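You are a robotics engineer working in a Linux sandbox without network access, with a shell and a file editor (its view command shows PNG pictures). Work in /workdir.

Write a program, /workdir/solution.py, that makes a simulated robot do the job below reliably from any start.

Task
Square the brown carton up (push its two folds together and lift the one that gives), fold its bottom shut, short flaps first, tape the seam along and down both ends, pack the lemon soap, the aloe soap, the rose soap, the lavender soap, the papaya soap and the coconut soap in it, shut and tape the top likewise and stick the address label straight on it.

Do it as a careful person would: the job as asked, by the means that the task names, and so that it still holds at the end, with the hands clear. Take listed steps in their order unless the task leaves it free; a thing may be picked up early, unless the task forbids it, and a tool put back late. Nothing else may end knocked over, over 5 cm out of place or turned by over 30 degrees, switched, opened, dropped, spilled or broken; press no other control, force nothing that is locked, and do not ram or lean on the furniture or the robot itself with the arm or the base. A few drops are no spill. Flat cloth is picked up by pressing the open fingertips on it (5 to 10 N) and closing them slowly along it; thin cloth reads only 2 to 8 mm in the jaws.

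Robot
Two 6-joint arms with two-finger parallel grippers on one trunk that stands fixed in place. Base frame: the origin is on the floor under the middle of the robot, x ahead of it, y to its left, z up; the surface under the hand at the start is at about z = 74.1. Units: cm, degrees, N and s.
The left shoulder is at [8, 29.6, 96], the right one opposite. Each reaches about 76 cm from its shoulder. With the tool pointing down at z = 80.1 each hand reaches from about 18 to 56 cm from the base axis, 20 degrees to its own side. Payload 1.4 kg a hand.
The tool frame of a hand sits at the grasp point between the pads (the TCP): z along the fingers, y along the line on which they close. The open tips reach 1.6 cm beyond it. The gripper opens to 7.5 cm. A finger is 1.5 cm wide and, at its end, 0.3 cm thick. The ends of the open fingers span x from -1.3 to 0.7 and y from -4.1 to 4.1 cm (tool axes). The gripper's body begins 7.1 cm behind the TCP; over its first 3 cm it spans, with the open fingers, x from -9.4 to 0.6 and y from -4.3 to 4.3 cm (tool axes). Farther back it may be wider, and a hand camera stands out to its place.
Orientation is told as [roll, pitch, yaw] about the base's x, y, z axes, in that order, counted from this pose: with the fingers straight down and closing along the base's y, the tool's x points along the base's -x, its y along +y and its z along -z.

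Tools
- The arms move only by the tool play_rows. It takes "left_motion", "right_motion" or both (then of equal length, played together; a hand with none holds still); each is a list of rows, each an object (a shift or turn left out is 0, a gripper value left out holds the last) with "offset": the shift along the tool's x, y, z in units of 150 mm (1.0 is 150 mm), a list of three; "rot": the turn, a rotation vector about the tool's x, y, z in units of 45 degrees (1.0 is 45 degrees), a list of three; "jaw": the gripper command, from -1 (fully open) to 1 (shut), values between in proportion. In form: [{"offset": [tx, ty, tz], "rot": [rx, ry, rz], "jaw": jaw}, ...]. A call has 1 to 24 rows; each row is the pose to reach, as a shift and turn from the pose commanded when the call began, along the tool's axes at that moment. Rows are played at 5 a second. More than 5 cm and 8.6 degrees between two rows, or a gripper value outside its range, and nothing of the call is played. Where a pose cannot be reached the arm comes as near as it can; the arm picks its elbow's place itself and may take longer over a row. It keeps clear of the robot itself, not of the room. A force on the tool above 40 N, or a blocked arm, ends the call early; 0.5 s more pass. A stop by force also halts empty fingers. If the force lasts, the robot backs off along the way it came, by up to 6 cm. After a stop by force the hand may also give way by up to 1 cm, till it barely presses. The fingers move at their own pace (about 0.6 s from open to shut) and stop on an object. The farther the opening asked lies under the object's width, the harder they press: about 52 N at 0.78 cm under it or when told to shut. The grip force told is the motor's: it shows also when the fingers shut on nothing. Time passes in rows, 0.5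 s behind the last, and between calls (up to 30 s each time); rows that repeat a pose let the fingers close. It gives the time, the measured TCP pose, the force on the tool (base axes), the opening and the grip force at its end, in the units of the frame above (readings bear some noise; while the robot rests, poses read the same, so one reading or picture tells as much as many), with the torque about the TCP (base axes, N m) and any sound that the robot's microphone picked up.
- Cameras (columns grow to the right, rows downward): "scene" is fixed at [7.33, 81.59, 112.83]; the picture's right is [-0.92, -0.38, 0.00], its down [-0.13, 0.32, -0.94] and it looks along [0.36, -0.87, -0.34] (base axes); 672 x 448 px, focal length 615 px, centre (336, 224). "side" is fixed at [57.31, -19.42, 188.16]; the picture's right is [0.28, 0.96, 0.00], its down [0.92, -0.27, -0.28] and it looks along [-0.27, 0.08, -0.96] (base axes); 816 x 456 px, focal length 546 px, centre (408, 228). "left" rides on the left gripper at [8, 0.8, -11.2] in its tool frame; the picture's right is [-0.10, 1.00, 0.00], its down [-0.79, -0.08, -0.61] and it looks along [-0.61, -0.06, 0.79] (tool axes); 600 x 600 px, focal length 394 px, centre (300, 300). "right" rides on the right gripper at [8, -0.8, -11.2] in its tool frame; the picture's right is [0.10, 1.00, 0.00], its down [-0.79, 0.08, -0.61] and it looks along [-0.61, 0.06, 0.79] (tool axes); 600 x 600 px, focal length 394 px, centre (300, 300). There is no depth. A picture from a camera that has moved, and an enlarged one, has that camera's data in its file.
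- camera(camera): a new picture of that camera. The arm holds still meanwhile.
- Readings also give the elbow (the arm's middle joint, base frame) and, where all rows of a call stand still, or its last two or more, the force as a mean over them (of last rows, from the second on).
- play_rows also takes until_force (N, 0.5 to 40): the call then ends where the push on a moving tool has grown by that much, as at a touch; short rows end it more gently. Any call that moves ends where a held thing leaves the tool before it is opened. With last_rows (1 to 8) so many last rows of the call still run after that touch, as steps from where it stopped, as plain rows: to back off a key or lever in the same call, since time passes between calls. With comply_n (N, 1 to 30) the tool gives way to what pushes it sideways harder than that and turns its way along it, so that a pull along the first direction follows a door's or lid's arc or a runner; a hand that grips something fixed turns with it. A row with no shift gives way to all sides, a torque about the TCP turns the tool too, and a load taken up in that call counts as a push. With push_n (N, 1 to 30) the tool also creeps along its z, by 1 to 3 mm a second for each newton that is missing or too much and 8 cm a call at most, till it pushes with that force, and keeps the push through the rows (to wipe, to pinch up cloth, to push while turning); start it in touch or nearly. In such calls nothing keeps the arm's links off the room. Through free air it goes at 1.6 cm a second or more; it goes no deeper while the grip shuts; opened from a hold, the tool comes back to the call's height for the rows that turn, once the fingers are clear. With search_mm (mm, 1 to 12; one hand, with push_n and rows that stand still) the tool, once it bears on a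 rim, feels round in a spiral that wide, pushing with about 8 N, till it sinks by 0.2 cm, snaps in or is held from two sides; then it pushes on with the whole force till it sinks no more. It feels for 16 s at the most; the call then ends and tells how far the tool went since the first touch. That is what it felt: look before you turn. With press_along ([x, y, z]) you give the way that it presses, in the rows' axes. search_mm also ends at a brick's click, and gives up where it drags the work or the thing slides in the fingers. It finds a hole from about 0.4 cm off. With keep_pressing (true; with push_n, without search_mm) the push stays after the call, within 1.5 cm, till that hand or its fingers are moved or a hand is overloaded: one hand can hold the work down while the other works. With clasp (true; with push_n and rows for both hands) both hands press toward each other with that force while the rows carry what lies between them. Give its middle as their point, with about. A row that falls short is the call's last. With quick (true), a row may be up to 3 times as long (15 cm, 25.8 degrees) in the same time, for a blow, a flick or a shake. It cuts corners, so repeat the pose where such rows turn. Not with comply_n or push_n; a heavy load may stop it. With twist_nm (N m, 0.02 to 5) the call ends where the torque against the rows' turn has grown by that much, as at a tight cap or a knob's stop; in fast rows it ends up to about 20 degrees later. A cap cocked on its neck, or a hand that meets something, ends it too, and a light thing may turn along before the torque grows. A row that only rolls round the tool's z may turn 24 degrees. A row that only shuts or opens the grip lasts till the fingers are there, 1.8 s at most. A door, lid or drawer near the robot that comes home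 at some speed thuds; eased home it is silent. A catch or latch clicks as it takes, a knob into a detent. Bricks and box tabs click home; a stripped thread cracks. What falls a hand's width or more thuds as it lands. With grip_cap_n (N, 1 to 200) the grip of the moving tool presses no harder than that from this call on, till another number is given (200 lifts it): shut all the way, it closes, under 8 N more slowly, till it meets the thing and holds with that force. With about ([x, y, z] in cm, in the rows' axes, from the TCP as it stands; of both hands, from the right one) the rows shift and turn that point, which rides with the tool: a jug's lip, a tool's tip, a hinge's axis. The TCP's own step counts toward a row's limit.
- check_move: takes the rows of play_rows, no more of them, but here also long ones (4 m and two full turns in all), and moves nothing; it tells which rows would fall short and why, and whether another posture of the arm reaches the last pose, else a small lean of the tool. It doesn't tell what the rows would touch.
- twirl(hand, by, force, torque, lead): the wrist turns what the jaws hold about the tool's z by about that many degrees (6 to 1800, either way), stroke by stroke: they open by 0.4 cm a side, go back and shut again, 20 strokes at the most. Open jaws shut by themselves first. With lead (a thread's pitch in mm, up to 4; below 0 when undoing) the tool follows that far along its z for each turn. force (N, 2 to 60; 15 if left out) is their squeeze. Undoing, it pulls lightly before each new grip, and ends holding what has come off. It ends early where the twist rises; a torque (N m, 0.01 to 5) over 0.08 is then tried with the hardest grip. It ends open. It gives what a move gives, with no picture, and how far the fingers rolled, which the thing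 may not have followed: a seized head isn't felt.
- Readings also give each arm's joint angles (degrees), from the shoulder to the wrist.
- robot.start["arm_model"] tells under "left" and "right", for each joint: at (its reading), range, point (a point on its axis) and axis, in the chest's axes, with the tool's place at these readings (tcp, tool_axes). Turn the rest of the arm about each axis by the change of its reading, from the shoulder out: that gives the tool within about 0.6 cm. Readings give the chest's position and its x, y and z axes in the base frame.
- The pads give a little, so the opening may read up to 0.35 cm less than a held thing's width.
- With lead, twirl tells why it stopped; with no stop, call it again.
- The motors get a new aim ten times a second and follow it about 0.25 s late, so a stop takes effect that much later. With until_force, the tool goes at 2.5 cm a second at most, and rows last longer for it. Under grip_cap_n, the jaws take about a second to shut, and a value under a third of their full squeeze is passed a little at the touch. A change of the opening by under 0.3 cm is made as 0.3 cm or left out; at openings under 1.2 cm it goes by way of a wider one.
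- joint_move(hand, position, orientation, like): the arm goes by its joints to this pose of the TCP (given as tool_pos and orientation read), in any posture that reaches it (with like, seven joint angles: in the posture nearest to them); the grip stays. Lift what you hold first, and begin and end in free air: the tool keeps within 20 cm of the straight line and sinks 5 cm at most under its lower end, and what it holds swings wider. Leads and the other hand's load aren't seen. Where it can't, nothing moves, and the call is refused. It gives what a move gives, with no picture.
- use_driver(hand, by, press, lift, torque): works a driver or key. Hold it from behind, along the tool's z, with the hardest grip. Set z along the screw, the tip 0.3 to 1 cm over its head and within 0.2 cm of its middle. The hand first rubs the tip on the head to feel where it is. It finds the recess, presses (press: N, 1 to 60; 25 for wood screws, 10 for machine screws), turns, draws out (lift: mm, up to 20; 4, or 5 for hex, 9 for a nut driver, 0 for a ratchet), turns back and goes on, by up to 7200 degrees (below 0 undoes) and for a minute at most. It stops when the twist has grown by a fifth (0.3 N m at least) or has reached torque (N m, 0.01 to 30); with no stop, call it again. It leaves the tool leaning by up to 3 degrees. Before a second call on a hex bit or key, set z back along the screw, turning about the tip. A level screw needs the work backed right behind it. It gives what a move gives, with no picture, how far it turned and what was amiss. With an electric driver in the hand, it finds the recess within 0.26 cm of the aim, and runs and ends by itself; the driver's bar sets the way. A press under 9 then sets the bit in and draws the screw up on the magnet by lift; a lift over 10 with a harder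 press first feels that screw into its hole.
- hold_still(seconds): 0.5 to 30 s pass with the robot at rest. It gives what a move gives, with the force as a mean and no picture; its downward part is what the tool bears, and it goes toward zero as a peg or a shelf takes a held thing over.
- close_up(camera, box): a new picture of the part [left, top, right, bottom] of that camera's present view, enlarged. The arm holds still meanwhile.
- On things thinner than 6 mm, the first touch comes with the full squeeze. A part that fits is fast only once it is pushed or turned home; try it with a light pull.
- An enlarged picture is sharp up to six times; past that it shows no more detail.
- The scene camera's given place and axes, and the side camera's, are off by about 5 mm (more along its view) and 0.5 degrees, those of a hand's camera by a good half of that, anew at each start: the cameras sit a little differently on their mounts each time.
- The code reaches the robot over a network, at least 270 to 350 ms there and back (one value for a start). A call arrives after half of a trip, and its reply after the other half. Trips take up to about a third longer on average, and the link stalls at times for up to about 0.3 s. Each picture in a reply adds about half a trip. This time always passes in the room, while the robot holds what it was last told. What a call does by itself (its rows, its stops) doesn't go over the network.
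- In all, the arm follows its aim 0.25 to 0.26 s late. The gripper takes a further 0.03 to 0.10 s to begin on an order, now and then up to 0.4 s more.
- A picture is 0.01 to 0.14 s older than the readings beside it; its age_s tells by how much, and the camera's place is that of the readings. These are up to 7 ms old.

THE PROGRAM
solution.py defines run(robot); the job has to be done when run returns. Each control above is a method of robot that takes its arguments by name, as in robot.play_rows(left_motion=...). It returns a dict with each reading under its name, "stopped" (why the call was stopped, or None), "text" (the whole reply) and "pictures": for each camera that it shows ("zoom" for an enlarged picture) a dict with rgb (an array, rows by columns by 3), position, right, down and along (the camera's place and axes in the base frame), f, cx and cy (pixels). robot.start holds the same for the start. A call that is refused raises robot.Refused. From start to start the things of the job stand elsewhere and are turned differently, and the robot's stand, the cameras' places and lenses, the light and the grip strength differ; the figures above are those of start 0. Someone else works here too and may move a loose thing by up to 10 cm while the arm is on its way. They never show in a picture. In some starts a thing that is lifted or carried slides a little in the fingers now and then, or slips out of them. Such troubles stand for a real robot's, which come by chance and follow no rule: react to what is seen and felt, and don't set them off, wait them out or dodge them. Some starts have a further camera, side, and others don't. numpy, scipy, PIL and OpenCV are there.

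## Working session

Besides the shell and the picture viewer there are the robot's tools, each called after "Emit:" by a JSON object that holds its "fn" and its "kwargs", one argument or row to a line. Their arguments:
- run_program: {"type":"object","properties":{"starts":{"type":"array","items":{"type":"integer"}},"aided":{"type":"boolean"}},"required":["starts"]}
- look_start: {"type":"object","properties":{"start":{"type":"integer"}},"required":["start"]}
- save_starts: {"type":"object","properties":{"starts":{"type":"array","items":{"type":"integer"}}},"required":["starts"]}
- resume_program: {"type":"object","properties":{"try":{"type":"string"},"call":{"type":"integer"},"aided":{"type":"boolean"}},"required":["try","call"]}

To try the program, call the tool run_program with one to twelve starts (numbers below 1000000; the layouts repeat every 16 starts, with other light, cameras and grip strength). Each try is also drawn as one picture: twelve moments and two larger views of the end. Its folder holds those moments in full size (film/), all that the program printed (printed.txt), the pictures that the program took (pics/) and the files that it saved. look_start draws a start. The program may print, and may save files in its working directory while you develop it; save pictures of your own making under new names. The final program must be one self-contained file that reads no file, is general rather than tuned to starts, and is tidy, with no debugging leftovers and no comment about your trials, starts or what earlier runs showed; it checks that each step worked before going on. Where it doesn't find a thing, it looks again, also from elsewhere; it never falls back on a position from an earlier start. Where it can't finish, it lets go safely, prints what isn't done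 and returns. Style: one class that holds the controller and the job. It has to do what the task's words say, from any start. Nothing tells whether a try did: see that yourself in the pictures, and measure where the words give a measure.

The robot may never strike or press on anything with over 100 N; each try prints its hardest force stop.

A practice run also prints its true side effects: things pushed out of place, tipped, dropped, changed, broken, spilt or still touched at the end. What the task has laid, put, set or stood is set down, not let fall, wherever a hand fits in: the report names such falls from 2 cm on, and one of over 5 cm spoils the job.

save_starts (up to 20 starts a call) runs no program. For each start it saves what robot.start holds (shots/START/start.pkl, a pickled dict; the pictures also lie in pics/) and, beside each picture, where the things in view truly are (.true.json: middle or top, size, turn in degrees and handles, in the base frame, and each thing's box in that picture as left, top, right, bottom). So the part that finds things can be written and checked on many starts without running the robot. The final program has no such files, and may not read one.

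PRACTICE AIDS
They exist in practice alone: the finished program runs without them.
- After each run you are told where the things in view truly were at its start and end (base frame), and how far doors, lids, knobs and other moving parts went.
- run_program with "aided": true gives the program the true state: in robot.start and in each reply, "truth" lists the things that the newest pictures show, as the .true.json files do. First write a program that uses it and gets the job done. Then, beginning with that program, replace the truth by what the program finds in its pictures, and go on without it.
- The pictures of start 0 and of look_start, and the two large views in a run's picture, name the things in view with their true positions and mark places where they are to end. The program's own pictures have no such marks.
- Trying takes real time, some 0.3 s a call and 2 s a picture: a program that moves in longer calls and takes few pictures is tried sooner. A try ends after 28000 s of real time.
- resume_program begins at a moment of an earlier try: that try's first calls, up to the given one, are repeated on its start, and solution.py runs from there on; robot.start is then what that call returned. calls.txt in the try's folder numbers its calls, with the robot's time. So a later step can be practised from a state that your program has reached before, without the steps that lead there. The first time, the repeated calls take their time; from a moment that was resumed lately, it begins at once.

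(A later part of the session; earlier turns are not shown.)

```bash
cd /workdir && cat src/e_control.py
```

```text
class Packer:
    """The controller and the job."""

    def __init__(self, robot):
        self.robot, self.troubles = robot, (RuntimeError, robot.Refused)
        self.fixed = {name: picture for name, picture in robot.start["pictures"].items() if name not in SIDE}
        self.errors = {camera: np.zeros(18) for camera in (*SIDE, *self.fixed)}
        self.reading, self.at, self.force, self.width = {}, {}, {}, {}
        self.read(robot.start)
        self.command, self.aim, self.astray = dict(self.reading), dict(self.at), set(SIDE)
        self.mount = {hand: inverse(self.reading[hand]) @ told_frame(robot.start["pictures"][hand]) for hand in SIDE}
        self.opening = {hand: WIDE_OPEN for hand in SIDE}
        self.load = {hand: NO_LOAD for hand in SIDE}
        self.heard, self.table = "", 74.5
        self.carton, self.doubts, self.shear, self.flaps = None, [], 2.0, np.zeros((2, 4))
        self.found, self.furniture = {}, {}
        self.taped, self.packed, self.labelled = [], [], False
        self.tries, self.upset = Counter(), False

    # Talking to the robot. Readings and commands are as the motors have them; "at" and "aim" are the true poses.

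    def call(self, name, **arguments):
        reply = getattr(self.robot, name)(**arguments)
        self.read(reply)
        self.heard += " ".join(re.findall("heard:.*", reply["text"]))
        return reply

    def read(self, reply):
        for hand in SIDE:
            if hand + "_tool_pos" in reply:
                axes = Rotation.from_euler("xyz", reply[hand + "_orientation"], degrees=True).as_matrix()
                self.reading[hand] = pose(reply[hand + "_tool_pos"], axes) @ DOWNWARD
                self.at[hand] = true_tool(hand, self.reading[hand], self.errors[hand])
                self.force[hand] = np.array(reply.get(hand + "_mean force", reply[hand + "_ft_force"]))
                self.width[hand] = reply[hand + "_gripper_width"]

    def play(self, paths):
        """Plays one pose a row for each hand. Goes on where a row falls just a little short."""
        commands = {}
        for hand, path in paths.items():
            if arm_joints(hand, np.array(path))[1].min() < -10:
                raise RuntimeError(f"the {hand} arm can't reach that far")
            bearing = pressing(hand, np.array(path), self.load[hand].weight * Z, self.load[hand].centre)
            commands[hand] = np.r_[[self.command[hand]], told_tool(hand, bearing, self.errors[hand])]
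        commands, lacking = in_rows(commands, 4.8, 8.3), 0.0
        while any(map(len, commands.values())):
            motions = {}
            for hand, rows in commands.items():
                steps = inverse(self.command[hand]) @ rows[:24]
                jaw = 1 - 2 * self.opening[hand] / WIDE_OPEN
                motions[hand + "_motion"] = [{"offset": offset.tolist(), "rot": rot.tolist(), "jaw": float(jaw)}
                                             for offset, rot in zip(place(steps) / 15, rotvec(steps) / 45)]
            reply, played = self.call("play_rows", **motions), 24
            for row, distance, angle in re.findall(r"row (\d+):[^)]*?short by ([\d.]+) cm and ([\d.]+)", reply["text"]):
                played, lacking = int(row), lacking + float(distance) + float(angle) / 4
                self.astray.update(paths)
            for hand, rows in commands.items():
                self.command[hand], commands[hand] = self.reading[hand] if reply["stopped"] else rows[:played][-1], rows[played:]
            if reply["stopped"] or lacking > 2:
                self.astray.update(paths)
                raise RuntimeError(reply["stopped"] or "a pose is out of reach")
        self.aim.update({hand: path[-1] for hand, path in paths.items()})
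        if any(self.lost(hand) for hand in paths):
            raise RuntimeError("a thing has slipped out of the fingers")

    def move(self, ways, step=2.5, bend=6.0, rest=0):
        """Goes in straight lines through the poses given for each hand, by so many cm and degrees a row."""
        paths = in_rows({hand: np.r_[[self.aim[hand]], np.reshape(way, (-1, 4, 4))] for hand, way in ways.items()}, step, bend)
        self.play({hand: [*path] + [path[-1]] * rest for hand, path in paths.items()})

    def settle(self, goals, within=0.25, most=3.0, tries=3):
        """Makes up for the arms' softness: aims beyond the goals, by so many cm at most, till the hands are there."""
        for _ in range(tries):
            aims = {}
            for hand, goal in goals.items():
                distance, angle = apart(goal, self.at[hand])
                if distance > within or angle > 6 * within:
                    wanted, got, aimed = arm_joints(hand, np.array([goal, self.at[hand], self.aim[hand]]))[0]
                    beyond = arm_chain(hand, aimed + wanted - got)[0]
                    aims[hand] = blend(goal, beyond, min(1.0, most / max(apart(goal, beyond)[0], 0.01)))
            if aims:
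                self.move(aims, step=1.0)

    def steer(self, ways, aims=None, step=1.5, within=0.35, most=2.0):
        """Goes exactly through poses, settling at each. Aims, if given, allow for the forces that are expected there."""
        aims, slack = aims or ways, dict.fromkeys(ways, pose())
        for index in range(min(map(len, ways.values()))):
            self.move({hand: slack[hand] @ way[index] for hand, way in aims.items()}, step=step)
            self.settle({hand: way[index] for hand, way in ways.items()}, within, most, 2)
            if any(apart(way[index], self.at[hand])[0] > within + most / 2 for hand, way in ways.items()):
                raise RuntimeError("something holds the hand up")
            slack = {hand: blend(way[index], self.aim[hand], 0.7) @ inverse(way[index]) for hand, way in aims.items()}

    def anchor(self, hand):
        """Rows count from the commanded pose. This sets it anew, in free air, once it is in doubt."""
        if hand in self.astray:
            tool = self.reading[hand]
            angles = Rotation.from_matrix((tool @ DOWNWARD)[:3, :3]).as_euler("xyz", degrees=True)
            try:
                self.call("joint_move", hand=hand, position=place(tool).tolist(), orientation=angles.tolist())
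            except self.robot.Refused:
                return
            self.command[hand], self.aim[hand] = tool, self.at[hand]
            self.astray.remove(hand)

    def grip(self, hand, opening):
        self.opening[hand] = opening
        self.play({hand: [self.aim[hand]] * 5})
        return self.width[hand]

    def holds(self, hand, width):
        return width - min(0.9, 0.7 * width) < self.width[hand] < width + 0.6

    def lost(self, hand):
        return self.width[hand] < self.load[hand].width - 0.9

    def resisted(self, hand, direction):
        """About how hard the fingertips push that way, as the arm's bending shows."""
        give = apply(pressing(hand, self.at[hand], direction), TIP) - apply(self.at[hand], TIP)
        return (apply(self.aim[hand], TIP) - apply(self.at[hand], TIP)) @ give / (give @ give)

    def wait(self, seconds):
        self.call("hold_still", seconds=seconds)

    # Carrying

    def take_up(self, hand, name, grasp, balls, weight):
        """Notes that a hand now carries a thing, which these balls cover. The grasp is the tool's pose in the thing's frame."""
        centres = apply(inverse(grasp), balls[:, :3])
        self.load[hand] = SimpleNamespace(name=name, grasp=grasp, width=self.width[hand], balls=np.c_[centres, balls[:, 3]],
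                                          weight=weight, centre=np.average(centres, 0, balls[:, 3]**3))

    def lifted(self, hand, tool):
        """Poses over these, and a little nearer where the arm is stretched."""
        out = (place(tool) - vec(6, 30 * SIDE[hand], 0)) * vec(1, 1, 0)
        return pose(7.5 * Z - np.interp(norm(out), (45, 55), (0, 2))[..., None] * unit(out)) @ tool

    def pick_up(self, hand, name, grasp, width, balls, weight):
        self.travel(hand, self.lifted(hand, self.frame(name) @ grasp), np.clip(width + 2, 5.5, WIDE_OPEN))
        self.check_thing(name, hand)
        tool = self.frame(name) @ grasp
        self.steer({hand: shift(z=vec(3, 1.2)) @ tool})
        self.move({hand: shift(z=place(tool)[2] - place(self.at[hand])[2]) @ self.aim[hand]}, step=0.6)
        self.grip(hand, 0)
        if not self.holds(hand, width):
            raise RuntimeError(f"the fingers missed the {name}")
        self.take_up(hand, name, grasp, balls, weight)
        del self.furniture[name]
        self.move({hand: shift(z=2.5) @ tool}, step=1.0)

    def set_down(self, hand, frame):
        """Lowers what a hand carries from close above to its place, lets go and withdraws."""
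        load = self.load[hand]
        tool = frame @ load.grasp
        self.move({hand: shift(z=2.5) @ tool}, bend=5)
        self.settle({hand: shift(z=2.5) @ tool}, tries=1)
        self.move({hand: shift(z=-2.7) @ self.aim[hand]}, step=0.7)
        self.load[hand] = NO_LOAD
        self.note(load.name, (*place(frame), heading(frame), *self.found[load.name][4:]))
        self.move({hand: tool}, rest=1)
        self.grip(hand, np.clip(load.width + 2, 5.5, WIDE_OPEN))
        self.move({hand: self.lifted(hand, tool)})
        self.check_thing(load.name, hand, 99)

    def carry_to(self, hand, frame):
        self.travel(hand, shift(z=4) @ self.lifted(hand, frame @ self.load[hand].grasp))
        self.set_down(hand, frame)

    # Keeping clear

    def room(self, *but):
        """The blocks of all that stands about, besides the carton and the table."""
        return ROBOT_BLOCKS + [part for name, parts in self.furniture.items() if name not in but for part in parts]

    def panels(self, *but):
        return [part for carton in (self.carton, *self.doubts) if carton is not None
                for name, part in carton_blocks(carton, self.shear, self.flaps).items() if name not in but]

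    def top(self):
        return block(pose(), (0, 150), (-150, 150), (self.table - 30, self.table))

    def rest(self, hand):
        """Where a hand is out of the way."""
        return fingertip((30, 32 * SIDE[hand], 100), 20, 0, 0)

    def balls(self, hand, tool=None):
        joints = arm_joints(hand, self.at[hand] if tool is None else tool)[0]
        return arm_balls(hand, joints, self.opening[hand], self.load[hand].balls)

    def risk(self, hand, tools, blocks, touched=(), other=None, clear=2.0):
        """How near each of some ways comes to joint stops, to blocks and to the other arm.

        The fingertips may meet the touched blocks. The other hand stays, unless its way is given.
        """
        margin = arm_joints(hand, tools)[1]
        centres, radii, depths = self.balls(hand, tools)
        gaps = block_gaps(centres, blocks) - radii
        hit = np.clip(0.2 - gaps.min(-1), 0, 0.5)
        lack = np.maximum(clear - gaps, np.minimum(clear, depths / 3 - 1.2) + radii - block_gaps(centres, touched))
        theirs, their_radii, _ = self.balls(OTHER[hand], other)
        squares = ((centres**2).sum(-1)[..., None] + (theirs**2).sum(-1)[..., None, :]
                   - 2 * centres @ np.swapaxes(theirs, -1, -2))
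        between = (np.sqrt(np.abs(squares).astype(np.float32)) - their_radii.astype(np.float32)).min(-1)
        lack = np.maximum(np.maximum(lack, clear + 1 + radii - between), 0)
        short = np.maximum(12 - margin, 0)
        return (lack.max(-1)**2 + (lack**2).sum(-1) / 8 + 15 * hit + (short / 5)**2 + 50 * (margin < 2)).sum(-1)

    def travel(self, hand, goal, opening=None):
        """Takes a hand through free air to a pose, round whatever is in the way."""
        blocks = self.room() + self.panels() + [self.top()]
        self.opening[hand] = self.opening[hand] if opening is None else opening
        self.anchor(hand)
        start, end = arm_joints(hand, np.array([self.aim[hand], goal]))[0]

        def way(detour, count):
            share = np.linspace(0, 1, count)[:, None]
            joints = (mix(start, end, share) + np.sin(np.pi * share) * vec(*detour[:6])
                      + np.sin(2 * np.pi * share) * vec(*detour[6:]))
            low, high = np.minimum(start, end), np.maximum(start, end)
            limits = np.minimum(JOINT_RANGE[:, 0] + [4, 4, 30, 4, 8, 4], low), np.maximum(JOINT_RANGE[:, 1] - 8, high)
            return arm_chain(hand, np.clip(joints, *limits))[0]

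        def cost(*detour):
            tools = way(detour, 22)
            length = norm(np.diff(place(tools), axis=-2)).sum(-1)
            return self.risk(hand, tools[:, 1:-1], blocks, clear=3) * (length + 10) / 50 + norm(vec(*detour))[:, 0] / 15

        detour = np.zeros(12)
        if cost(*detour[:, None, None])[0] > 1.5:
            detour = search(cost, [(-size, size) for size in (30, 40, 40, 45, 30, 30, 15, 20, 20, 20, 15, 15)], 80, 9)[0]
        tools = way(detour, 300)
        length, angle = apart(tools[:-1], tools[1:])
        rows = np.cumsum(np.maximum(length / 3.6, angle / 7.2))
        ends = np.searchsorted(rows, np.linspace(0, rows[-1], int(rows[-1]) + 2)[1:-1])
        self.play({hand: [*tools[ends + 1], goal]})

    def withdraw(self, hand):
        """Takes a hand a little up and back, off whatever it touches."""
        def tool(x, y, z, back):
            return shift(x, y, z) @ self.at[hand] @ shift(z=-back)

        def cost(*values):
            return self.risk(hand, tool(*values), self.room() + self.panels()) + (norm(vec(*values)[:, 0] - (0, 0, 3, 5)) / 2)**2

        self.move({hand: tool(*search(cost, [(-3, 3), (-3, 3), (0, 6), (0, 8)], 60, 4)[0])}, step=1.5)

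    def plan_touch(self, hand, points, other=None):
        """A stance of the shut hand, as its pose with the tips at the origin, in which both tips can press down on these points."""
        self.opening[hand] = 0
        points = np.reshape(points, (-1, 3))

        def stance(lean_x, lean_y, yaw):
            return fingertip((0, 0, 0), lean_x, lean_y, outward(hand, points[0]) + yaw)

        def cost(*values):
            lopsided = stance(*values)[:, 0, 2, 1] / sind(20)
            return (self.risk(hand, pose(points) @ stance(*values), self.room(), self.panels(), other)
                    + lopsided**2 + ((vec(*values)[:, 0] / vec(35, 35, 120))**2).sum(-1))

        values, risk = search(cost, [(-42, 42), (-42, 42), (-80, 80)])
        self.log('touch', hand, values, round(risk, 1))
        return stance(*values)
```

```bash
cd /workdir && cat src/i_tape.py src/m_job.py
```

```text
    # Taping

    def plan_gun(self):
        """How to lay the gun on its board so that the hand can take it facing the butt, as taping needs."""
        home, board = self.frame("gun"), self.furniture["tool board"]
        around = [*self.room("gun", "tool board"), block(self.station, (-16, 12), (-13, 13), (0, 18))]
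        self.opening["right"] = 5

        def laid(x, y, yaw):
            return home @ level(x, y, 0, yaw)

        def cost(x, y, yaw, lean):
            gun, lifts = laid(x, y, yaw), shift(z=vec(0, 8))
            risk = sum(self.risk("right", lifts @ tools, ROBOT_BLOCKS + self.furniture["label"], other=self.rest("left"), clear=1.5)
                       for tools in (home @ gun_grasp(lean), gun @ gun_grasp(lean), gun @ TAPING_GRASP))
            points = np.concatenate([apply(laid(x * share, y * share, yaw * share), GUN_BALLS[:, :3]) for share in (0.5, 1)], -2)
            crowding = np.maximum(1.5 + np.tile(GUN_BALLS[:, 3], 2) - block_gaps(points, around), 0).max(-1)
            feet = apply(gun, [ROLL + (0, 2, -3.3), ROLL + (2, 0, -3.3), (0, 0, -3.3)])
            overhang = np.maximum(block_gaps(feet, board), 0).max(-1)
            return risk + 2 * crowding**2 + 4 * overhang**2 + ((vec(x, y, yaw, lean - 15)[:, 0] / vec(12, 15, 120, 25))**2).sum(-1)

        values, risk = search(cost, [(-8, 10), (-14, 4), (20, 110), (0, 30)])
        self.log('gun', values, round(risk, 1))
        self.gun_home, self.gun_ready, self.carrying_grasp = home, laid(*values[:3]), gun_grasp(values[3])

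    def take_gun(self, grasp):
        self.pick_up("right", "gun", grasp, HANDLE_WIDTH, GUN_BALLS, GUN_WEIGHT)

    def shift_gun(self, goal):
        self.take_gun(self.carrying_grasp)
        self.set_down("right", goal)

    def seam(self):
        """A frame in the middle of the shut upper flaps' outside: x along the seam to the left, z up."""
        frame = self.carton @ turn(y=180 * (self.carton[2, 2] < 0)) @ shift(z=HALF_HEIGHT + BOARD)
        return frame @ turn(z=180 * (frame[1, 0] < 0))

    def rolling(self, track):
        """The tool's poses for a track of the roller."""
        along, up, slope = np.array(track, float).T[:3]
        return self.seam() @ shift(along, 0, up) @ turn(y=180 - slope) @ turn(x=-90) @ pose(-ROLLER) @ self.load["right"].grasp

    def roll(self, track, holder):
        """Runs the roller along a track while the left hand holds the carton down. Gives what was heard."""
        self.heard = ""
        forward, upward = np.array(track, float).T[3:]
        ahead, weight = forward[:, None] * self.seam()[:3, 0], 17 - 0.6 * SOAP_WEIGHT * len(self.packed)
        self.move({"right": pressing("right", self.rolling(track), ahead + upward[:, None] * Z, apply(inverse(self.load["right"].grasp), ROLLER)),
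                   "left": pressing("left", holder, -0.6 * ahead - weight * Z)}, step=0.7, bend=4)
        self.gun_log(track)
        return self.heard

    def check_roller(self, track):
        roller = apply(inverse(self.seam()) @ self.at["right"] @ inverse(self.load["right"].grasp), ROLLER)
        if norm(roller[::2] - track[-1][:2]) > 3.5:
            raise RuntimeError("the roller has left its track")

    def tape(self, end):
        """Presses the long flaps shut and tapes up the right end, along the seam and down the left end."""
        self.take_gun(TAPING_GRASP)
        self.move({"right": shift(z=12) @ self.aim["right"]}, step=1.5)

        def holder():
            return self.seam() @ fingertip((4, 0, 0.5), -45, 0, 180)

        self.travel("left", shift(z=8) @ holder(), WIDE_OPEN)
        self.check_carton(["left"])
        self.settle({"left": shift(z=8) @ holder()})
        self.move({"left": [shift(z=3) @ holder(), pressing("left", holder(), -15 * Z)]}, step=1.2)
        self.flaps[end] = 90
        self.check_carton(["left"], 3)
        start = self.rolling(ONSET)[0]
        self.travel("right", shift(z=10) @ start)
        self.move({"right": start}, step=1.5)
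        self.settle({"right": start})
        self.gun_log(ONSET[:1])
        if "rip" not in self.roll(ONSET, holder()):
            raise RuntimeError("the tape doesn't catch")
        self.roll(OVER_THE_EDGE, holder())
        self.check_roller(OVER_THE_EDGE)
        self.move({"left": [holder(), shift(z=4) @ holder() @ shift(z=-3)]})
        spot = apply(self.seam(), (7, -5.2, 0))
        holder = pose(spot) @ self.plan_touch("left", spot, self.rolling([*ALONG_THE_SEAM, *PAST_THE_EDGE, CUTS[0]]))
        self.travel("left", shift(z=3) @ holder)
        self.settle({"left": shift(z=3) @ holder})
        self.move({"left": [holder, pressing("left", holder, -12 * Z)]}, step=1)
        self.roll(ALONG_THE_SEAM, holder)
        for point in PAST_THE_EDGE:
            self.roll([point], holder)
            self.settle({"right": self.rolling([point])[0]}, within=0.6)
        self.roll(DOWN_THE_END, holder)
        self.check_roller(DOWN_THE_END)
        if not any("snap" in self.roll([cut], holder) for cut in CUTS):
            raise RuntimeError("the tape isn't cut")
        self.roll(LIFT_OFF[:1], holder)
        self.move({"left": [holder, shift(z=2) @ holder @ shift(z=-3)]}, step=1)
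        self.travel("left", self.rest("left"))
        self.move({"right": self.rolling(LIFT_OFF)}, step=1.5)
        self.carry_to("right", self.gun_ready)
        self.look_at_carton()
        if self.flaps[end, LONG].min() < 84:
            raise RuntimeError("the tape doesn't hold the flaps")
        self.flaps[end] = 90
        self.taped.append(end)
    # The job

    def stands_at(self, spot, within=4):
        return np.dot(apart(self.carton, self.rolled(0, spot, 2)[-1]), (1, 0.3)) < within

    def gun_lies_at(self, spot):
        return np.dot(apart(self.frame("gun"), spot), (1, 0.15)) < 3

    def tried(self, step, again=0):
        """How often a step has been tried at this stage of the job."""
        key = step.__name__, len(self.taped), len(self.packed)
        self.tries[key] += again
        return self.tries[key]

    def next_step(self):
        """What is to be done next, as things were last seen and felt: a method and its arguments."""
        loose = [name for name in SOAPS if name not in self.packed]
        if self.upset:
            return self.recover,
        if not self.taped and self.lies():
            return self.open_tube if self.shear < 35 else self.stand_up,
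        if not self.taped and self.flaps.max() < 45 and abs(self.shear - 90) > 2 + 2 * self.tried(self.square_walls):
            return self.square_walls,
        if not self.taped:
            return self.next_to_shut(BOTTOM)
        if self.upper() == BOTTOM:
            return self.roll_over, 90 * self.stands_at(self.rolling_spot, 7)
        if loose:
            return (self.pack, loose[0]) if self.stands_at(self.packing_spot) else (self.drag, self.packing_spot)
        if TOP not in self.taped:
            return self.next_to_shut(TOP)
        if not self.gun_lies_at(self.gun_home):
            return self.shift_gun, self.gun_home
        return None if self.labelled else (self.stick_label,)

    def next_to_shut(self, end):
        short, long = self.flaps[end, SHORT], self.flaps[end, LONG]
        if not self.stands_at(self.station):
            return self.drag, self.station
        if long.max() < 22 and end == TOP:
            return self.tuck_top,
        if long.max() < 22 and short.min() < 18:
            return self.start_flap, "right", SHORT[int(short[0] >= 18)]
        if long.max() < 22 and short.min() < 86 - 3 * self.tried(self.crease):
            return self.crease, SHORT, 158, 15
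        if long.min() < 22:
            return self.start_flap, "left", LONG[int(long[0] >= 22)]
        if long.min() < 45 - 2 * self.tried(self.crease):
            return self.crease, LONG, 90, 8
        if not self.gun_lies_at(self.gun_ready):
            return self.shift_gun, self.gun_ready
        return self.tape, end

    def free_hand(self, hand):
        """Takes a hand off what it touches, and puts back what it carries."""
        load, self.aim[hand] = self.load[hand], self.at[hand]
        if self.lost(hand):
            frame = self.at[hand] @ inverse(load.grasp)
            self.found[load.name][[0, 1, 3]] = *place(frame)[:2], heading(frame)
            self.load[hand] = load = NO_LOAD
        if load is NO_LOAD and self.opening[hand] < self.width[hand] - 0.1:
            self.grip(hand, min(self.width[hand] + 3, WIDE_OPEN))
        self.withdraw(hand)
        if load.name in ("gun", *SOAPS):
            self.carry_to(hand, self.frame(load.name))

    def recover(self):
        """Frees the hands after a mishap, and looks for what they have lost."""
        for hand in ("right", "left"):
            self.free_hand(hand)
        for name in self.found.keys() - self.furniture.keys() - set(self.packed):
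            self.seek(name, [], self.found[name], (18, 18, 3, 180, 0.1)[:len(self.found[name])])
            if (np.abs(apply(inverse(self.carton), self.found[name][:3])) < (LENGTH / 2, WIDTH / 2, HALF_HEIGHT)).all():
                self.packed.append(name)
                del self.furniture[name]

    def attempt(self, step, *arguments):
        """Takes a step and looks at what has come of it."""
        self.log('STEP', step.__name__, *[a for a in arguments if np.size(a) < 3])
        if self.tried(step, 1) > 8:
            raise RuntimeError(f"{step.__name__} keeps failing")
        try:
            step(*arguments)
            self.look_at_carton()
            self.upset = False
        except self.troubles as trouble:
            print(f"{step.__name__}: {trouble}")
            self.log('TROUBLE', trouble)
            self.upset = True

    def work(self):
        while step := self.next_step():
            self.attempt(*step)

    def run(self):
        try:
            self.find_things(self.survey())
            self.choose_station()
            self.plan_gun()
            self.work()
        except self.troubles as trouble:
            parts = {"the bottom": BOTTOM in self.taped, **{f"the {name} soap": name in self.packed for name in SOAPS},
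                     "the top": TOP in self.taped, "the label": self.labelled}
            print(f"Stopped: {trouble}. Not done: {', '.join(part for part, done in parts.items() if not done)}.")
        for hand in ("right", "left"):
            try:
                if self.upset:
                    self.free_hand(hand)
                self.travel(hand, self.rest(hand))
            except self.troubles as trouble:
                print(f"The {hand} hand isn't back at rest: {trouble}.")


def run(robot):
    Packer(robot).run()
```

```bash
cd /workdir && cat src/f_look.py src/k_soaps.py src/l_label.py
```

```text
    # Looking

    def see(self, camera, target=None, radius=22):
        """A new view. That of a fixed camera is enlarged round the target."""
        if camera in SIDE:
            return self.view(camera, self.call("camera", camera=camera)["pictures"][camera])
        whole = self.view(camera, self.fixed[camera])
        size = vec(*whole.rgb.shape[1::-1])
        half = size * min(0.5, whole.f * radius / norm(target - place(whole.frame)) / size[1])
        middle = np.clip(project(whole, target), half, size - half)
        box = np.r_[middle - half, middle + half].astype(int).tolist()
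        return self.view(camera, self.call("close_up", camera=camera, box=box)["pictures"]["zoom"])

    def view(self, camera, picture):
        view = SimpleNamespace(camera=camera, rgb=np.ascontiguousarray(picture["rgb"], np.uint8), f=picture["f"],
                               centre=vec(picture["cx"], picture["cy"]) - 0.5, told=told_frame(picture),
                               tool=self.reading.get(camera), cast=1.0, maps={})
        view.frame, hulls = true_frame(view, self.errors[camera]), []
        if camera in SIDE:
            grey_gripper = view.rgb[470:590, 220:380].mean((0, 1))
            view.cast = (grey_gripper / grey_gripper.mean())**0.3
            hulls = [apply(self.at[camera], points) for points in gripper_hulls(self.width[camera])]
        balls = np.concatenate([np.c_[self.balls(hand)[:2]] + vec(0, 0, 0, 0.8) for hand in SIDE if hand != camera])
        view.free = free_range(view, ROBOT_BLOCKS, balls, hulls)
        return view

    def viewpoint(self, hand, target, distance, slant):
        """A tool pose with the target in the clear part of its picture, seen from above at about this slant to +x and +y."""
        camera = pose(axes=np.c_[-Y, -X, -Z]) @ turn(x=-19) @ inverse(self.mount[hand])
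        blocks = self.room() + self.panels() + [self.top()]

        def tool(slant_x, slant_y, spin, far):
            return pose(target) @ turn(-slant_y, slant_x) @ turn(z=outward(hand, target) + spin) @ shift(z=far) @ camera

        def cost(*values):
            amiss = (vec(*values)[:, 0] - vec(*slant, 0, distance)) / vec(20, 20, 80, distance / 5)
            return self.risk(hand, tool(*values), blocks, clear=4) + (amiss**2).sum(-1)

        return tool(*search(cost, [(-60, 60), (-60, 60), (-110, 110), (0.7 * distance, 1.6 * distance)])[0])

    def survey(self):
        """Looks the table over from many postures. That also shows how far the readings are off."""
        low = min(place(tool)[2] for tool in self.at.values())
        self.furniture["unseen"] = [block(pose(), (0, 150), (-150, 150), (0, min(88, low - 6))),
                                    block(pose(), (46, 150), (-45, 45), (0, 104))]
        views = []
        self.travel("left", self.rest("left"), 0)
        for hand in ("right", "left"):
            for tool in arm_chain(hand, SURVEY_POSTURES)[0]:
                self.travel(hand, tool, 0)
                views.append(self.see(hand))
        views += [self.see(camera, vec(*target)) for camera in self.fixed for target in ((45, 25, 76), (58, -8, 82), (42, -42, 76))]
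        self.errors, _, support = adjust(views)
        if min(support[hand] for hand in SIDE) < 200:
            raise RuntimeError("the cameras show too little to go by")
        self.fixed = {camera: picture for camera, picture in self.fixed.items() if support[camera] > 25}
        for hand in SIDE:
            self.at[hand], self.aim[hand] = true_tool(hand, np.array([self.reading[hand], self.command[hand]]), self.errors[hand])
        self.log(support)
        return [view for view in views if view.camera in (*SIDE, *self.fixed)]

    def find_things(self, views):
        self.carton = lying(shift(40, 0, self.table), self.shear)
        if not self.fit_carton(best_views(views, place(self.carton), 24), (20, 22, 3, 30, 0, 0)):
            self.look_at_carton(spans=(20, 22, 3, 45, 0, 0))
        self.table = place(self.ground())[2]
        x, y, z = *place(self.carton)[:2], self.table
        self.seek("leaflet", views, (x + 24, y, z, 0), (14, 25, 0.3, 45))
        self.seek("table edge", views, (x - 20, y, z, 0), (9, 0, 0, 15))
        self.seek("label", views, (44, y - 42, z + 8.5, 0), (20, 22, 1, 35))
        self.seek("gun", views, (32, y - 30, z + 3.9, 0), (20, 22, 0.5, 45))
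        label = self.frame("label")
        self.seek("tool board", views, (*apply(label, (-1.5, 6.8, 0))[:2], z + 1.2, heading(label), 32, 26.5), (5, 5, 0, 20, 2, 2))
        for name in SOAPS:
            self.seek(name, views, (50, y + 38, z + 4.2, 0, 4.85), (32, 28, 0.6, 100, 0.6))
        middle = np.median([self.found[name][:2] for name in SOAPS], 0)
        self.seek("soap board", views, (*middle, z + 1.2, 0, 21, 30), (6, 6, 0, 100, 3, 4))
        del self.furniture["unseen"]

    def frame(self, name):
        return level(*self.found[name][:4])

    def note(self, name, values):
        self.found[name] = np.array(values, float)
        self.furniture[name] = BULK.get(name, MODELS[name][0])(self.frame(name), *values[4:])

    def seek(self, name, views, guess, spans):
        """Finds a thing within spans of a guess of its x, y, z, yaw and sizes; if need be, in new views from elsewhere."""
        shape, marks = MODELS[name]
        target, spans = vec(*guess[:3]), np.array(spans, float)
        hand = "left" if target[1] > place(self.carton)[1] - 15 else "right"
        for slant in ((-10, 0), (-30, 25), (-30, -25), None):
            if views:
                chosen = [hidden_by(view, self.panels()) for view in best_views(views, target, max(spans[:2]))]
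                values, quality = fit(chosen, lambda *at: shape(level(*at[:4]), *at[4:]), marks, guess, spans)
                self.sought(name, values, quality, views)
                if quality > (0.72 if name in (*SOAPS, "gun", "label") else 0.6):
                    return self.note(name, values)
            if slant is None:
                raise RuntimeError(f"the {name} can't be found")
            self.travel(hand, self.viewpoint(hand, target, 36, slant))
            views, spans[:2] = views + [self.see(hand)], spans[:2] + 3

    def check_thing(self, name, hand, limit=1.5):
        """Makes sure, from where a hand is, that a thing still lies where it was, and notes more exactly where."""
        before, tool, sizes = self.frame(name), self.aim[hand], [0.1] * (len(self.found[name]) - 4)
        self.seek(name, [self.see(hand)], self.found[name], (12, 12, 0.1, 45, *sizes))
        if np.dot(apart(before, self.frame(name)), (1, 0.1)) > limit or self.aim[hand] is not tool:
            raise RuntimeError(f"the {name} has moved")

    def ground(self):
        """The frame on the table under the front wall of the carton while it lies."""
        return self.carton @ inverse(lying(pose(), self.shear))

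    def lies(self):
        return abs(self.carton[2, 2]) < 0.5

    def upper(self):
        """The end of the standing carton that is up."""
        return TOP if self.carton[2, 2] > 0.5 else BOTTOM

    def fit_carton(self, views, spans):
        """Fits the carton's x, y, z, yaw, shear and upper flaps anew, within spans. Tells whether the views bear it out."""
        def state(carton, x, y, z, yaw, shear, *angles):
            flaps, shear = self.flaps.tolist(), np.maximum(shear, 2)
            flaps[self.upper()] = angles or flaps[self.upper()]
            sheared = wall_frame(FRONT, self.shear) @ inverse(wall_frame(FRONT, shear)) if carton[2, 1] > 0.5 else pose()
            return level(x, y, z, yaw) @ pose(axes=carton) @ sheared, shear, flaps

        angles, fits = self.flaps[self.upper()] if spans[5] else (), []
        for carton in (self.carton, *self.doubts):
            values, quality = fit(views, lambda *at: list(carton_blocks(*state(carton, *at)).values()), carton_marks(),
                                  (*place(carton), 0, self.shear, *angles), np.r_[spans[:5], [spans[5]] * len(angles)])
            fits.append((quality, state(carton, *values)))
        quality, (carton, shear, flaps) = max(fits, key=lambda pair: pair[0])
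        if quality > 0.6:
            self.carton, self.doubts, self.shear, self.flaps = carton, [], shear, np.array(flaps)
        self.fitted(views, quality)
        return quality > 0.6

    def look_at_carton(self, hands=("right", "left"), spans=None):
        """Sees how the carton and its flaps stand, with these hands' cameras and the fixed ones; if need be, again from elsewhere."""
        shearing = 0 if self.taped else 10 if self.flaps.max() > 60 else 40
        bending = 0 if self.lies() or self.upper() in self.taped else 60
        target, spans = self.bulk_middle(self.carton), spans or (12, 12, 0, 30, shearing, bending)
        for slant in ((-15, 40), (-35, 25), (0, 25)):
            for hand in hands:
                self.travel(hand, self.viewpoint(hand, target, 40, vec(*slant) * vec(1, SIDE[hand])))
            if self.fit_carton([self.see(camera, target) for camera in (*hands, *self.fixed)], spans):
                return
            spans = np.multiply(spans, 1.4)
        raise RuntimeError("the carton can't be made out")

    def check_carton(self, hands, limit=1.5):
        """Makes sure, from where these hands are, that the carton is still where they are about to touch it."""
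        before, target = self.carton, self.bulk_middle(self.carton)
        found = self.fit_carton([self.see(camera, target) for camera in (*hands, *self.fixed)], (12, 12, 0, 30, 0, 0))
        if not found or np.dot(apart(before, self.carton), (1, 0.15)) > limit:
            raise RuntimeError("the carton has moved")

    def corners(self, carton):
        signs = vec(*np.meshgrid((-1, 1), (-1, 1), (-1, 1))).reshape(8, 3)
        return np.concatenate([apply(middle, signs * half) for middle, half in carton_blocks(carton, self.shear, self.flaps).values()])

    def bulk_middle(self, carton):
        corners = self.corners(carton)
        return (corners.min(0) + corners.max(0)) / 2

    def on_table(self, centre, axes):
        """The pose in which the carton, turned so, touches the table with its bulk over a point."""
        turned = pose(axes=axes)
        return pose((*(centre[:2] - self.bulk_middle(turned)[:2]), self.table - self.corners(turned)[:, 2].min()), axes)
    # Soaps

    def floor(self):
        """A frame in the middle of the upright carton's floor: x to the left."""
        return self.carton @ turn(z=180 * (self.carton[1, 0] < 0)) @ shift(z=BOARD - HALF_HEIGHT)

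    def slot(self, name):
        """Where a soap belongs: two rows from the carton's right end, and one on top, all clear of the left top flap."""
        row, column = divmod(SOAPS.index(name), 2)
        first, half = (soap_shape(pose(), *self.found[soap][4:])[0][1] for soap in (SOAPS[column], name))
        along = (half[0] + 0.8, 2 * first[0] + half[0] + 2.1, 2 * first[0] + 1.5)[row] - LENGTH / 2
        return self.floor() @ shift(along, (half[1] + 0.8) * (2 * column - 1), half[2] + 2 * first[2] * (row == 2))

    def plan_carry(self, name, goal, walls=()):
        """The grasp for taking a soap, the tool's pose for putting it at a goal between walls, and their risk."""
        soap, half = self.furniture[name][0]
        self.opening["left"] = 2 * half[1] + 1
        under = block(soap, (-20, 20), (-20, 20), (-9, -half[2]))
        blocks = self.room("soap board", *SOAPS) + self.panels(*((BOTTOM, wall) for wall in range(4)))

        def ends(along, lean, side, flip, pitch, roll, turned):
            grasp = turn(z=180 * (flip > 0)) @ fingertip(vec(along, 0, 1.1 - half[2] + np.abs(lean) / 70 + np.abs(side) / 35), lean, 0, 0)
            tilted = shift(z=half[0] * np.abs(sind(pitch)) + half[1] * np.abs(sind(roll))) @ turn(roll, pitch)
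            return soap @ turn(x=side) @ grasp, goal @ tilted @ turn(z=180 * (turned > 0)) @ grasp

        def cost(*values):
            take, put = ends(*values)
            return (self.risk("left", np.concatenate([take, self.lifted("left", take)], 1), blocks, [under, *self.room(name)], clear=1.5)
                    + 2 * self.risk("left", put, [] if walls else blocks, walls, clear=1.2)
                    + ((vec(*values)[:, 0] / vec(4, 25, 10, 99, 9, 9, 99))**2).sum(-1))

        values, risk = search(cost, [(-size, size) for size in (half[0] - 1.1, 46, 20, 1, 15, 12, 1)], 400, 10)
        self.log('carry', name, values, round(risk, 1))
        (take,), (put,) = ends(*values[:, None])
        return inverse(self.frame(name)) @ take, put, risk

    def spare_spot(self, name):
        """A free place on the table, in easy reach, for a soap."""
        soap, half = self.furniture[name][0]
        blocks, edge = self.room(name) + self.panels(), self.frame("table edge")

        def cost(x, y):
            point = vec(x, y, self.table + 1)
            tight = np.maximum(7 - np.minimum(block_gaps(point, blocks), apply(inverse(edge), point)[..., 0]), 0)
            return (tight**2 + ((np.hypot(x - 6, y - 30) - 42) / 4)**2 + norm(point - place(soap)) / 20)[:, 0]

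        spot = search(cost, [(20, 60), (5, 55)])[0]
        return level(*spot, self.table + half[2], heading(soap) + outward("left", spot) - outward("left", place(soap)))

    def take_soap(self, name, grasp):
        self.pick_up("left", name, grasp, 2 * self.furniture[name][0][1][1], SOAP_BALLS, SOAP_WEIGHT)
        self.move({"left": self.lifted("left", self.frame(name) @ grasp)})

    def pack(self, name):
        """Puts a soap into the carton, or just nearer, if it can't be taken as the carton needs.

        The hand barely fits in, so its body passes the right flap's edge first and its camera the left one after that.
        """
        self.travel("right", self.rest("right"))
        floor = self.floor()
        walls = [block(floor @ shift(-0.4) @ wall_frame(wall), (-15, 15), (-9, 0), (0, 2 * HALF_HEIGHT + FLAP - 0.5)) for wall in range(4)]
        grasp, put, risk = self.plan_carry(name, self.slot(name), walls)
        if risk > 5 + 15 * self.tried(self.pack):
            grasp, put, _ = self.plan_carry(name, self.spare_spot(name))
            self.take_soap(name, grasp)
            return self.carry_to("left", put @ inverse(grasp))
        way = np.array([*floor @ fingertip(vec(vec(0, 2, -0.6), 0, vec(23, 9.5, 7)), vec(-25, 3, 3), 0, 180), shift(z=3) @ put, put])
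        self.take_soap(name, grasp)
        self.travel("left", way[0])
        self.check_carton(["left"])
        try:
            self.steer({"left": way})
            if name in SOAPS[2:4]:
                way[-2:] = pose(place(way[-2:]) - 1.2 * floor[:3, 0], turn(*5 * floor[:3, 1]) @ put)
                self.move({"left": way[-1]}, step=0.6)
            self.load["left"] = NO_LOAD
            self.grip("left", self.width["left"] + 0.9)
            self.packed.append(name)
        finally:
            self.move({"left": way[(place(way[1:-1])[:, 2] > place(self.at["left"])[2]).sum()::-1]}, step=1.5)
        self.shot('left', tag='packed')
    # The label

    def label_place(self):
        """On the near top flap, along the seam."""
        return self.seam() @ shift(y=3.6)

    def laying(self, along, up):
        """The right tool's pose for holding the label over its place."""
        return self.label_place() @ label_grip(along, up, 32, self.label_aside)

    def take_label(self):
        """Pinches the end that sticks out of the feeder and draws the label off."""
        def peeling(pitch, aside):
            return self.frame("label") @ label_grip(vec(-4, 0, -3, -7, -7), vec(0, 0, 1, 5, 12), pitch + vec(0, 0, 0, 5, 10), aside)

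        def cost(pitch, aside):
            self.label_aside = aside
            tools = np.concatenate([peeling(pitch, aside), self.laying(vec(2, 0, -7), vec(10, 1, 6))], 1)
            return self.risk("right", tools, self.room("label") + [self.top()], other=self.rest("left")) + (pitch + aside)[:, 0] / 20

        self.travel("right", self.viewpoint("right", place(self.frame("label")), 24, (-20, 0)), 3.5)
        self.check_thing("label", "right")
        values, risk = search(cost, [(22, 50), (0, 45)], 60, 4)
        self.log('label', values, round(risk, 1))
        tools, self.label_aside = peeling(*values), values[1]
        self.travel("right", tools[0])
        self.steer({"right": tools[:2]}, step=1)
        self.grip("right", 0)
        self.move({"right": tools[2:]}, step=0.6)
        self.take_up("right", "label", label_grip(0, 0, *values), HANGING_LABEL, 0)
        self.shot('scene', place(self.at["right"]), 12, 'label')
        self.shot('right', tag='label')

    def lay_label(self):
        """Lets the label's free end down on its place; the left hand presses it on, and the right lets go."""
        goal = self.label_place()
        self.travel("right", self.laying(2.2, 10))
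        self.load["right"] = NO_LOAD
        stance = self.plan_touch("left", apply(goal, [(9, 0, 5), (0, 0, 0), (-4, -2, 2)]), self.laying(vec(2, 0, -7), vec(10, 1, 6)))

        def dab(*spots):
            for spot in spots:
                tool = pose(apply(goal, (*spot, 0))) @ stance
                self.move({"left": [shift(z=2) @ self.at["left"], shift(z=2) @ tool, pressing("left", tool, -6 * Z)]}, step=1)

        self.travel("left", pose(apply(goal, (9, 0, 5))) @ stance)
        self.check_carton(["left"])
        self.settle({"right": self.laying(2.2, 10)})
        self.shot('right', tag='label')
        self.steer({"right": self.laying(vec(2.2, 1.7, 0.6, 0), vec(8, 5, 3, 0.8))}, step=0.8)
        dab((4, 0), (0, 0))
        self.grip("right", 1.3)
        self.move({"right": self.laying(-4, 1.5)}, step=0.5)
        self.move({"right": self.laying(-7, 6)}, step=1.5)
        dab((-4, 2), (-4, -2), (4, -2), (4, 2))
        self.move({"left": shift(z=4) @ self.at["left"]})
        self.shot('scene', place(goal), 12, 'label')

    def stick_label(self):
        if self.load["right"] is NO_LOAD:
            self.take_label()
        self.lay_label()
        self.look_at_carton()
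        goal = self.label_place()
        self.seek("label", [self.see(hand) for hand in SIDE], (*place(goal), heading(goal)), (8, 8, 0.3, 40))
        self.labelled = True
        if abs(wrap(self.found["label"][3] - heading(goal))) > 6:
            print("The label is on, but crooked.")
```

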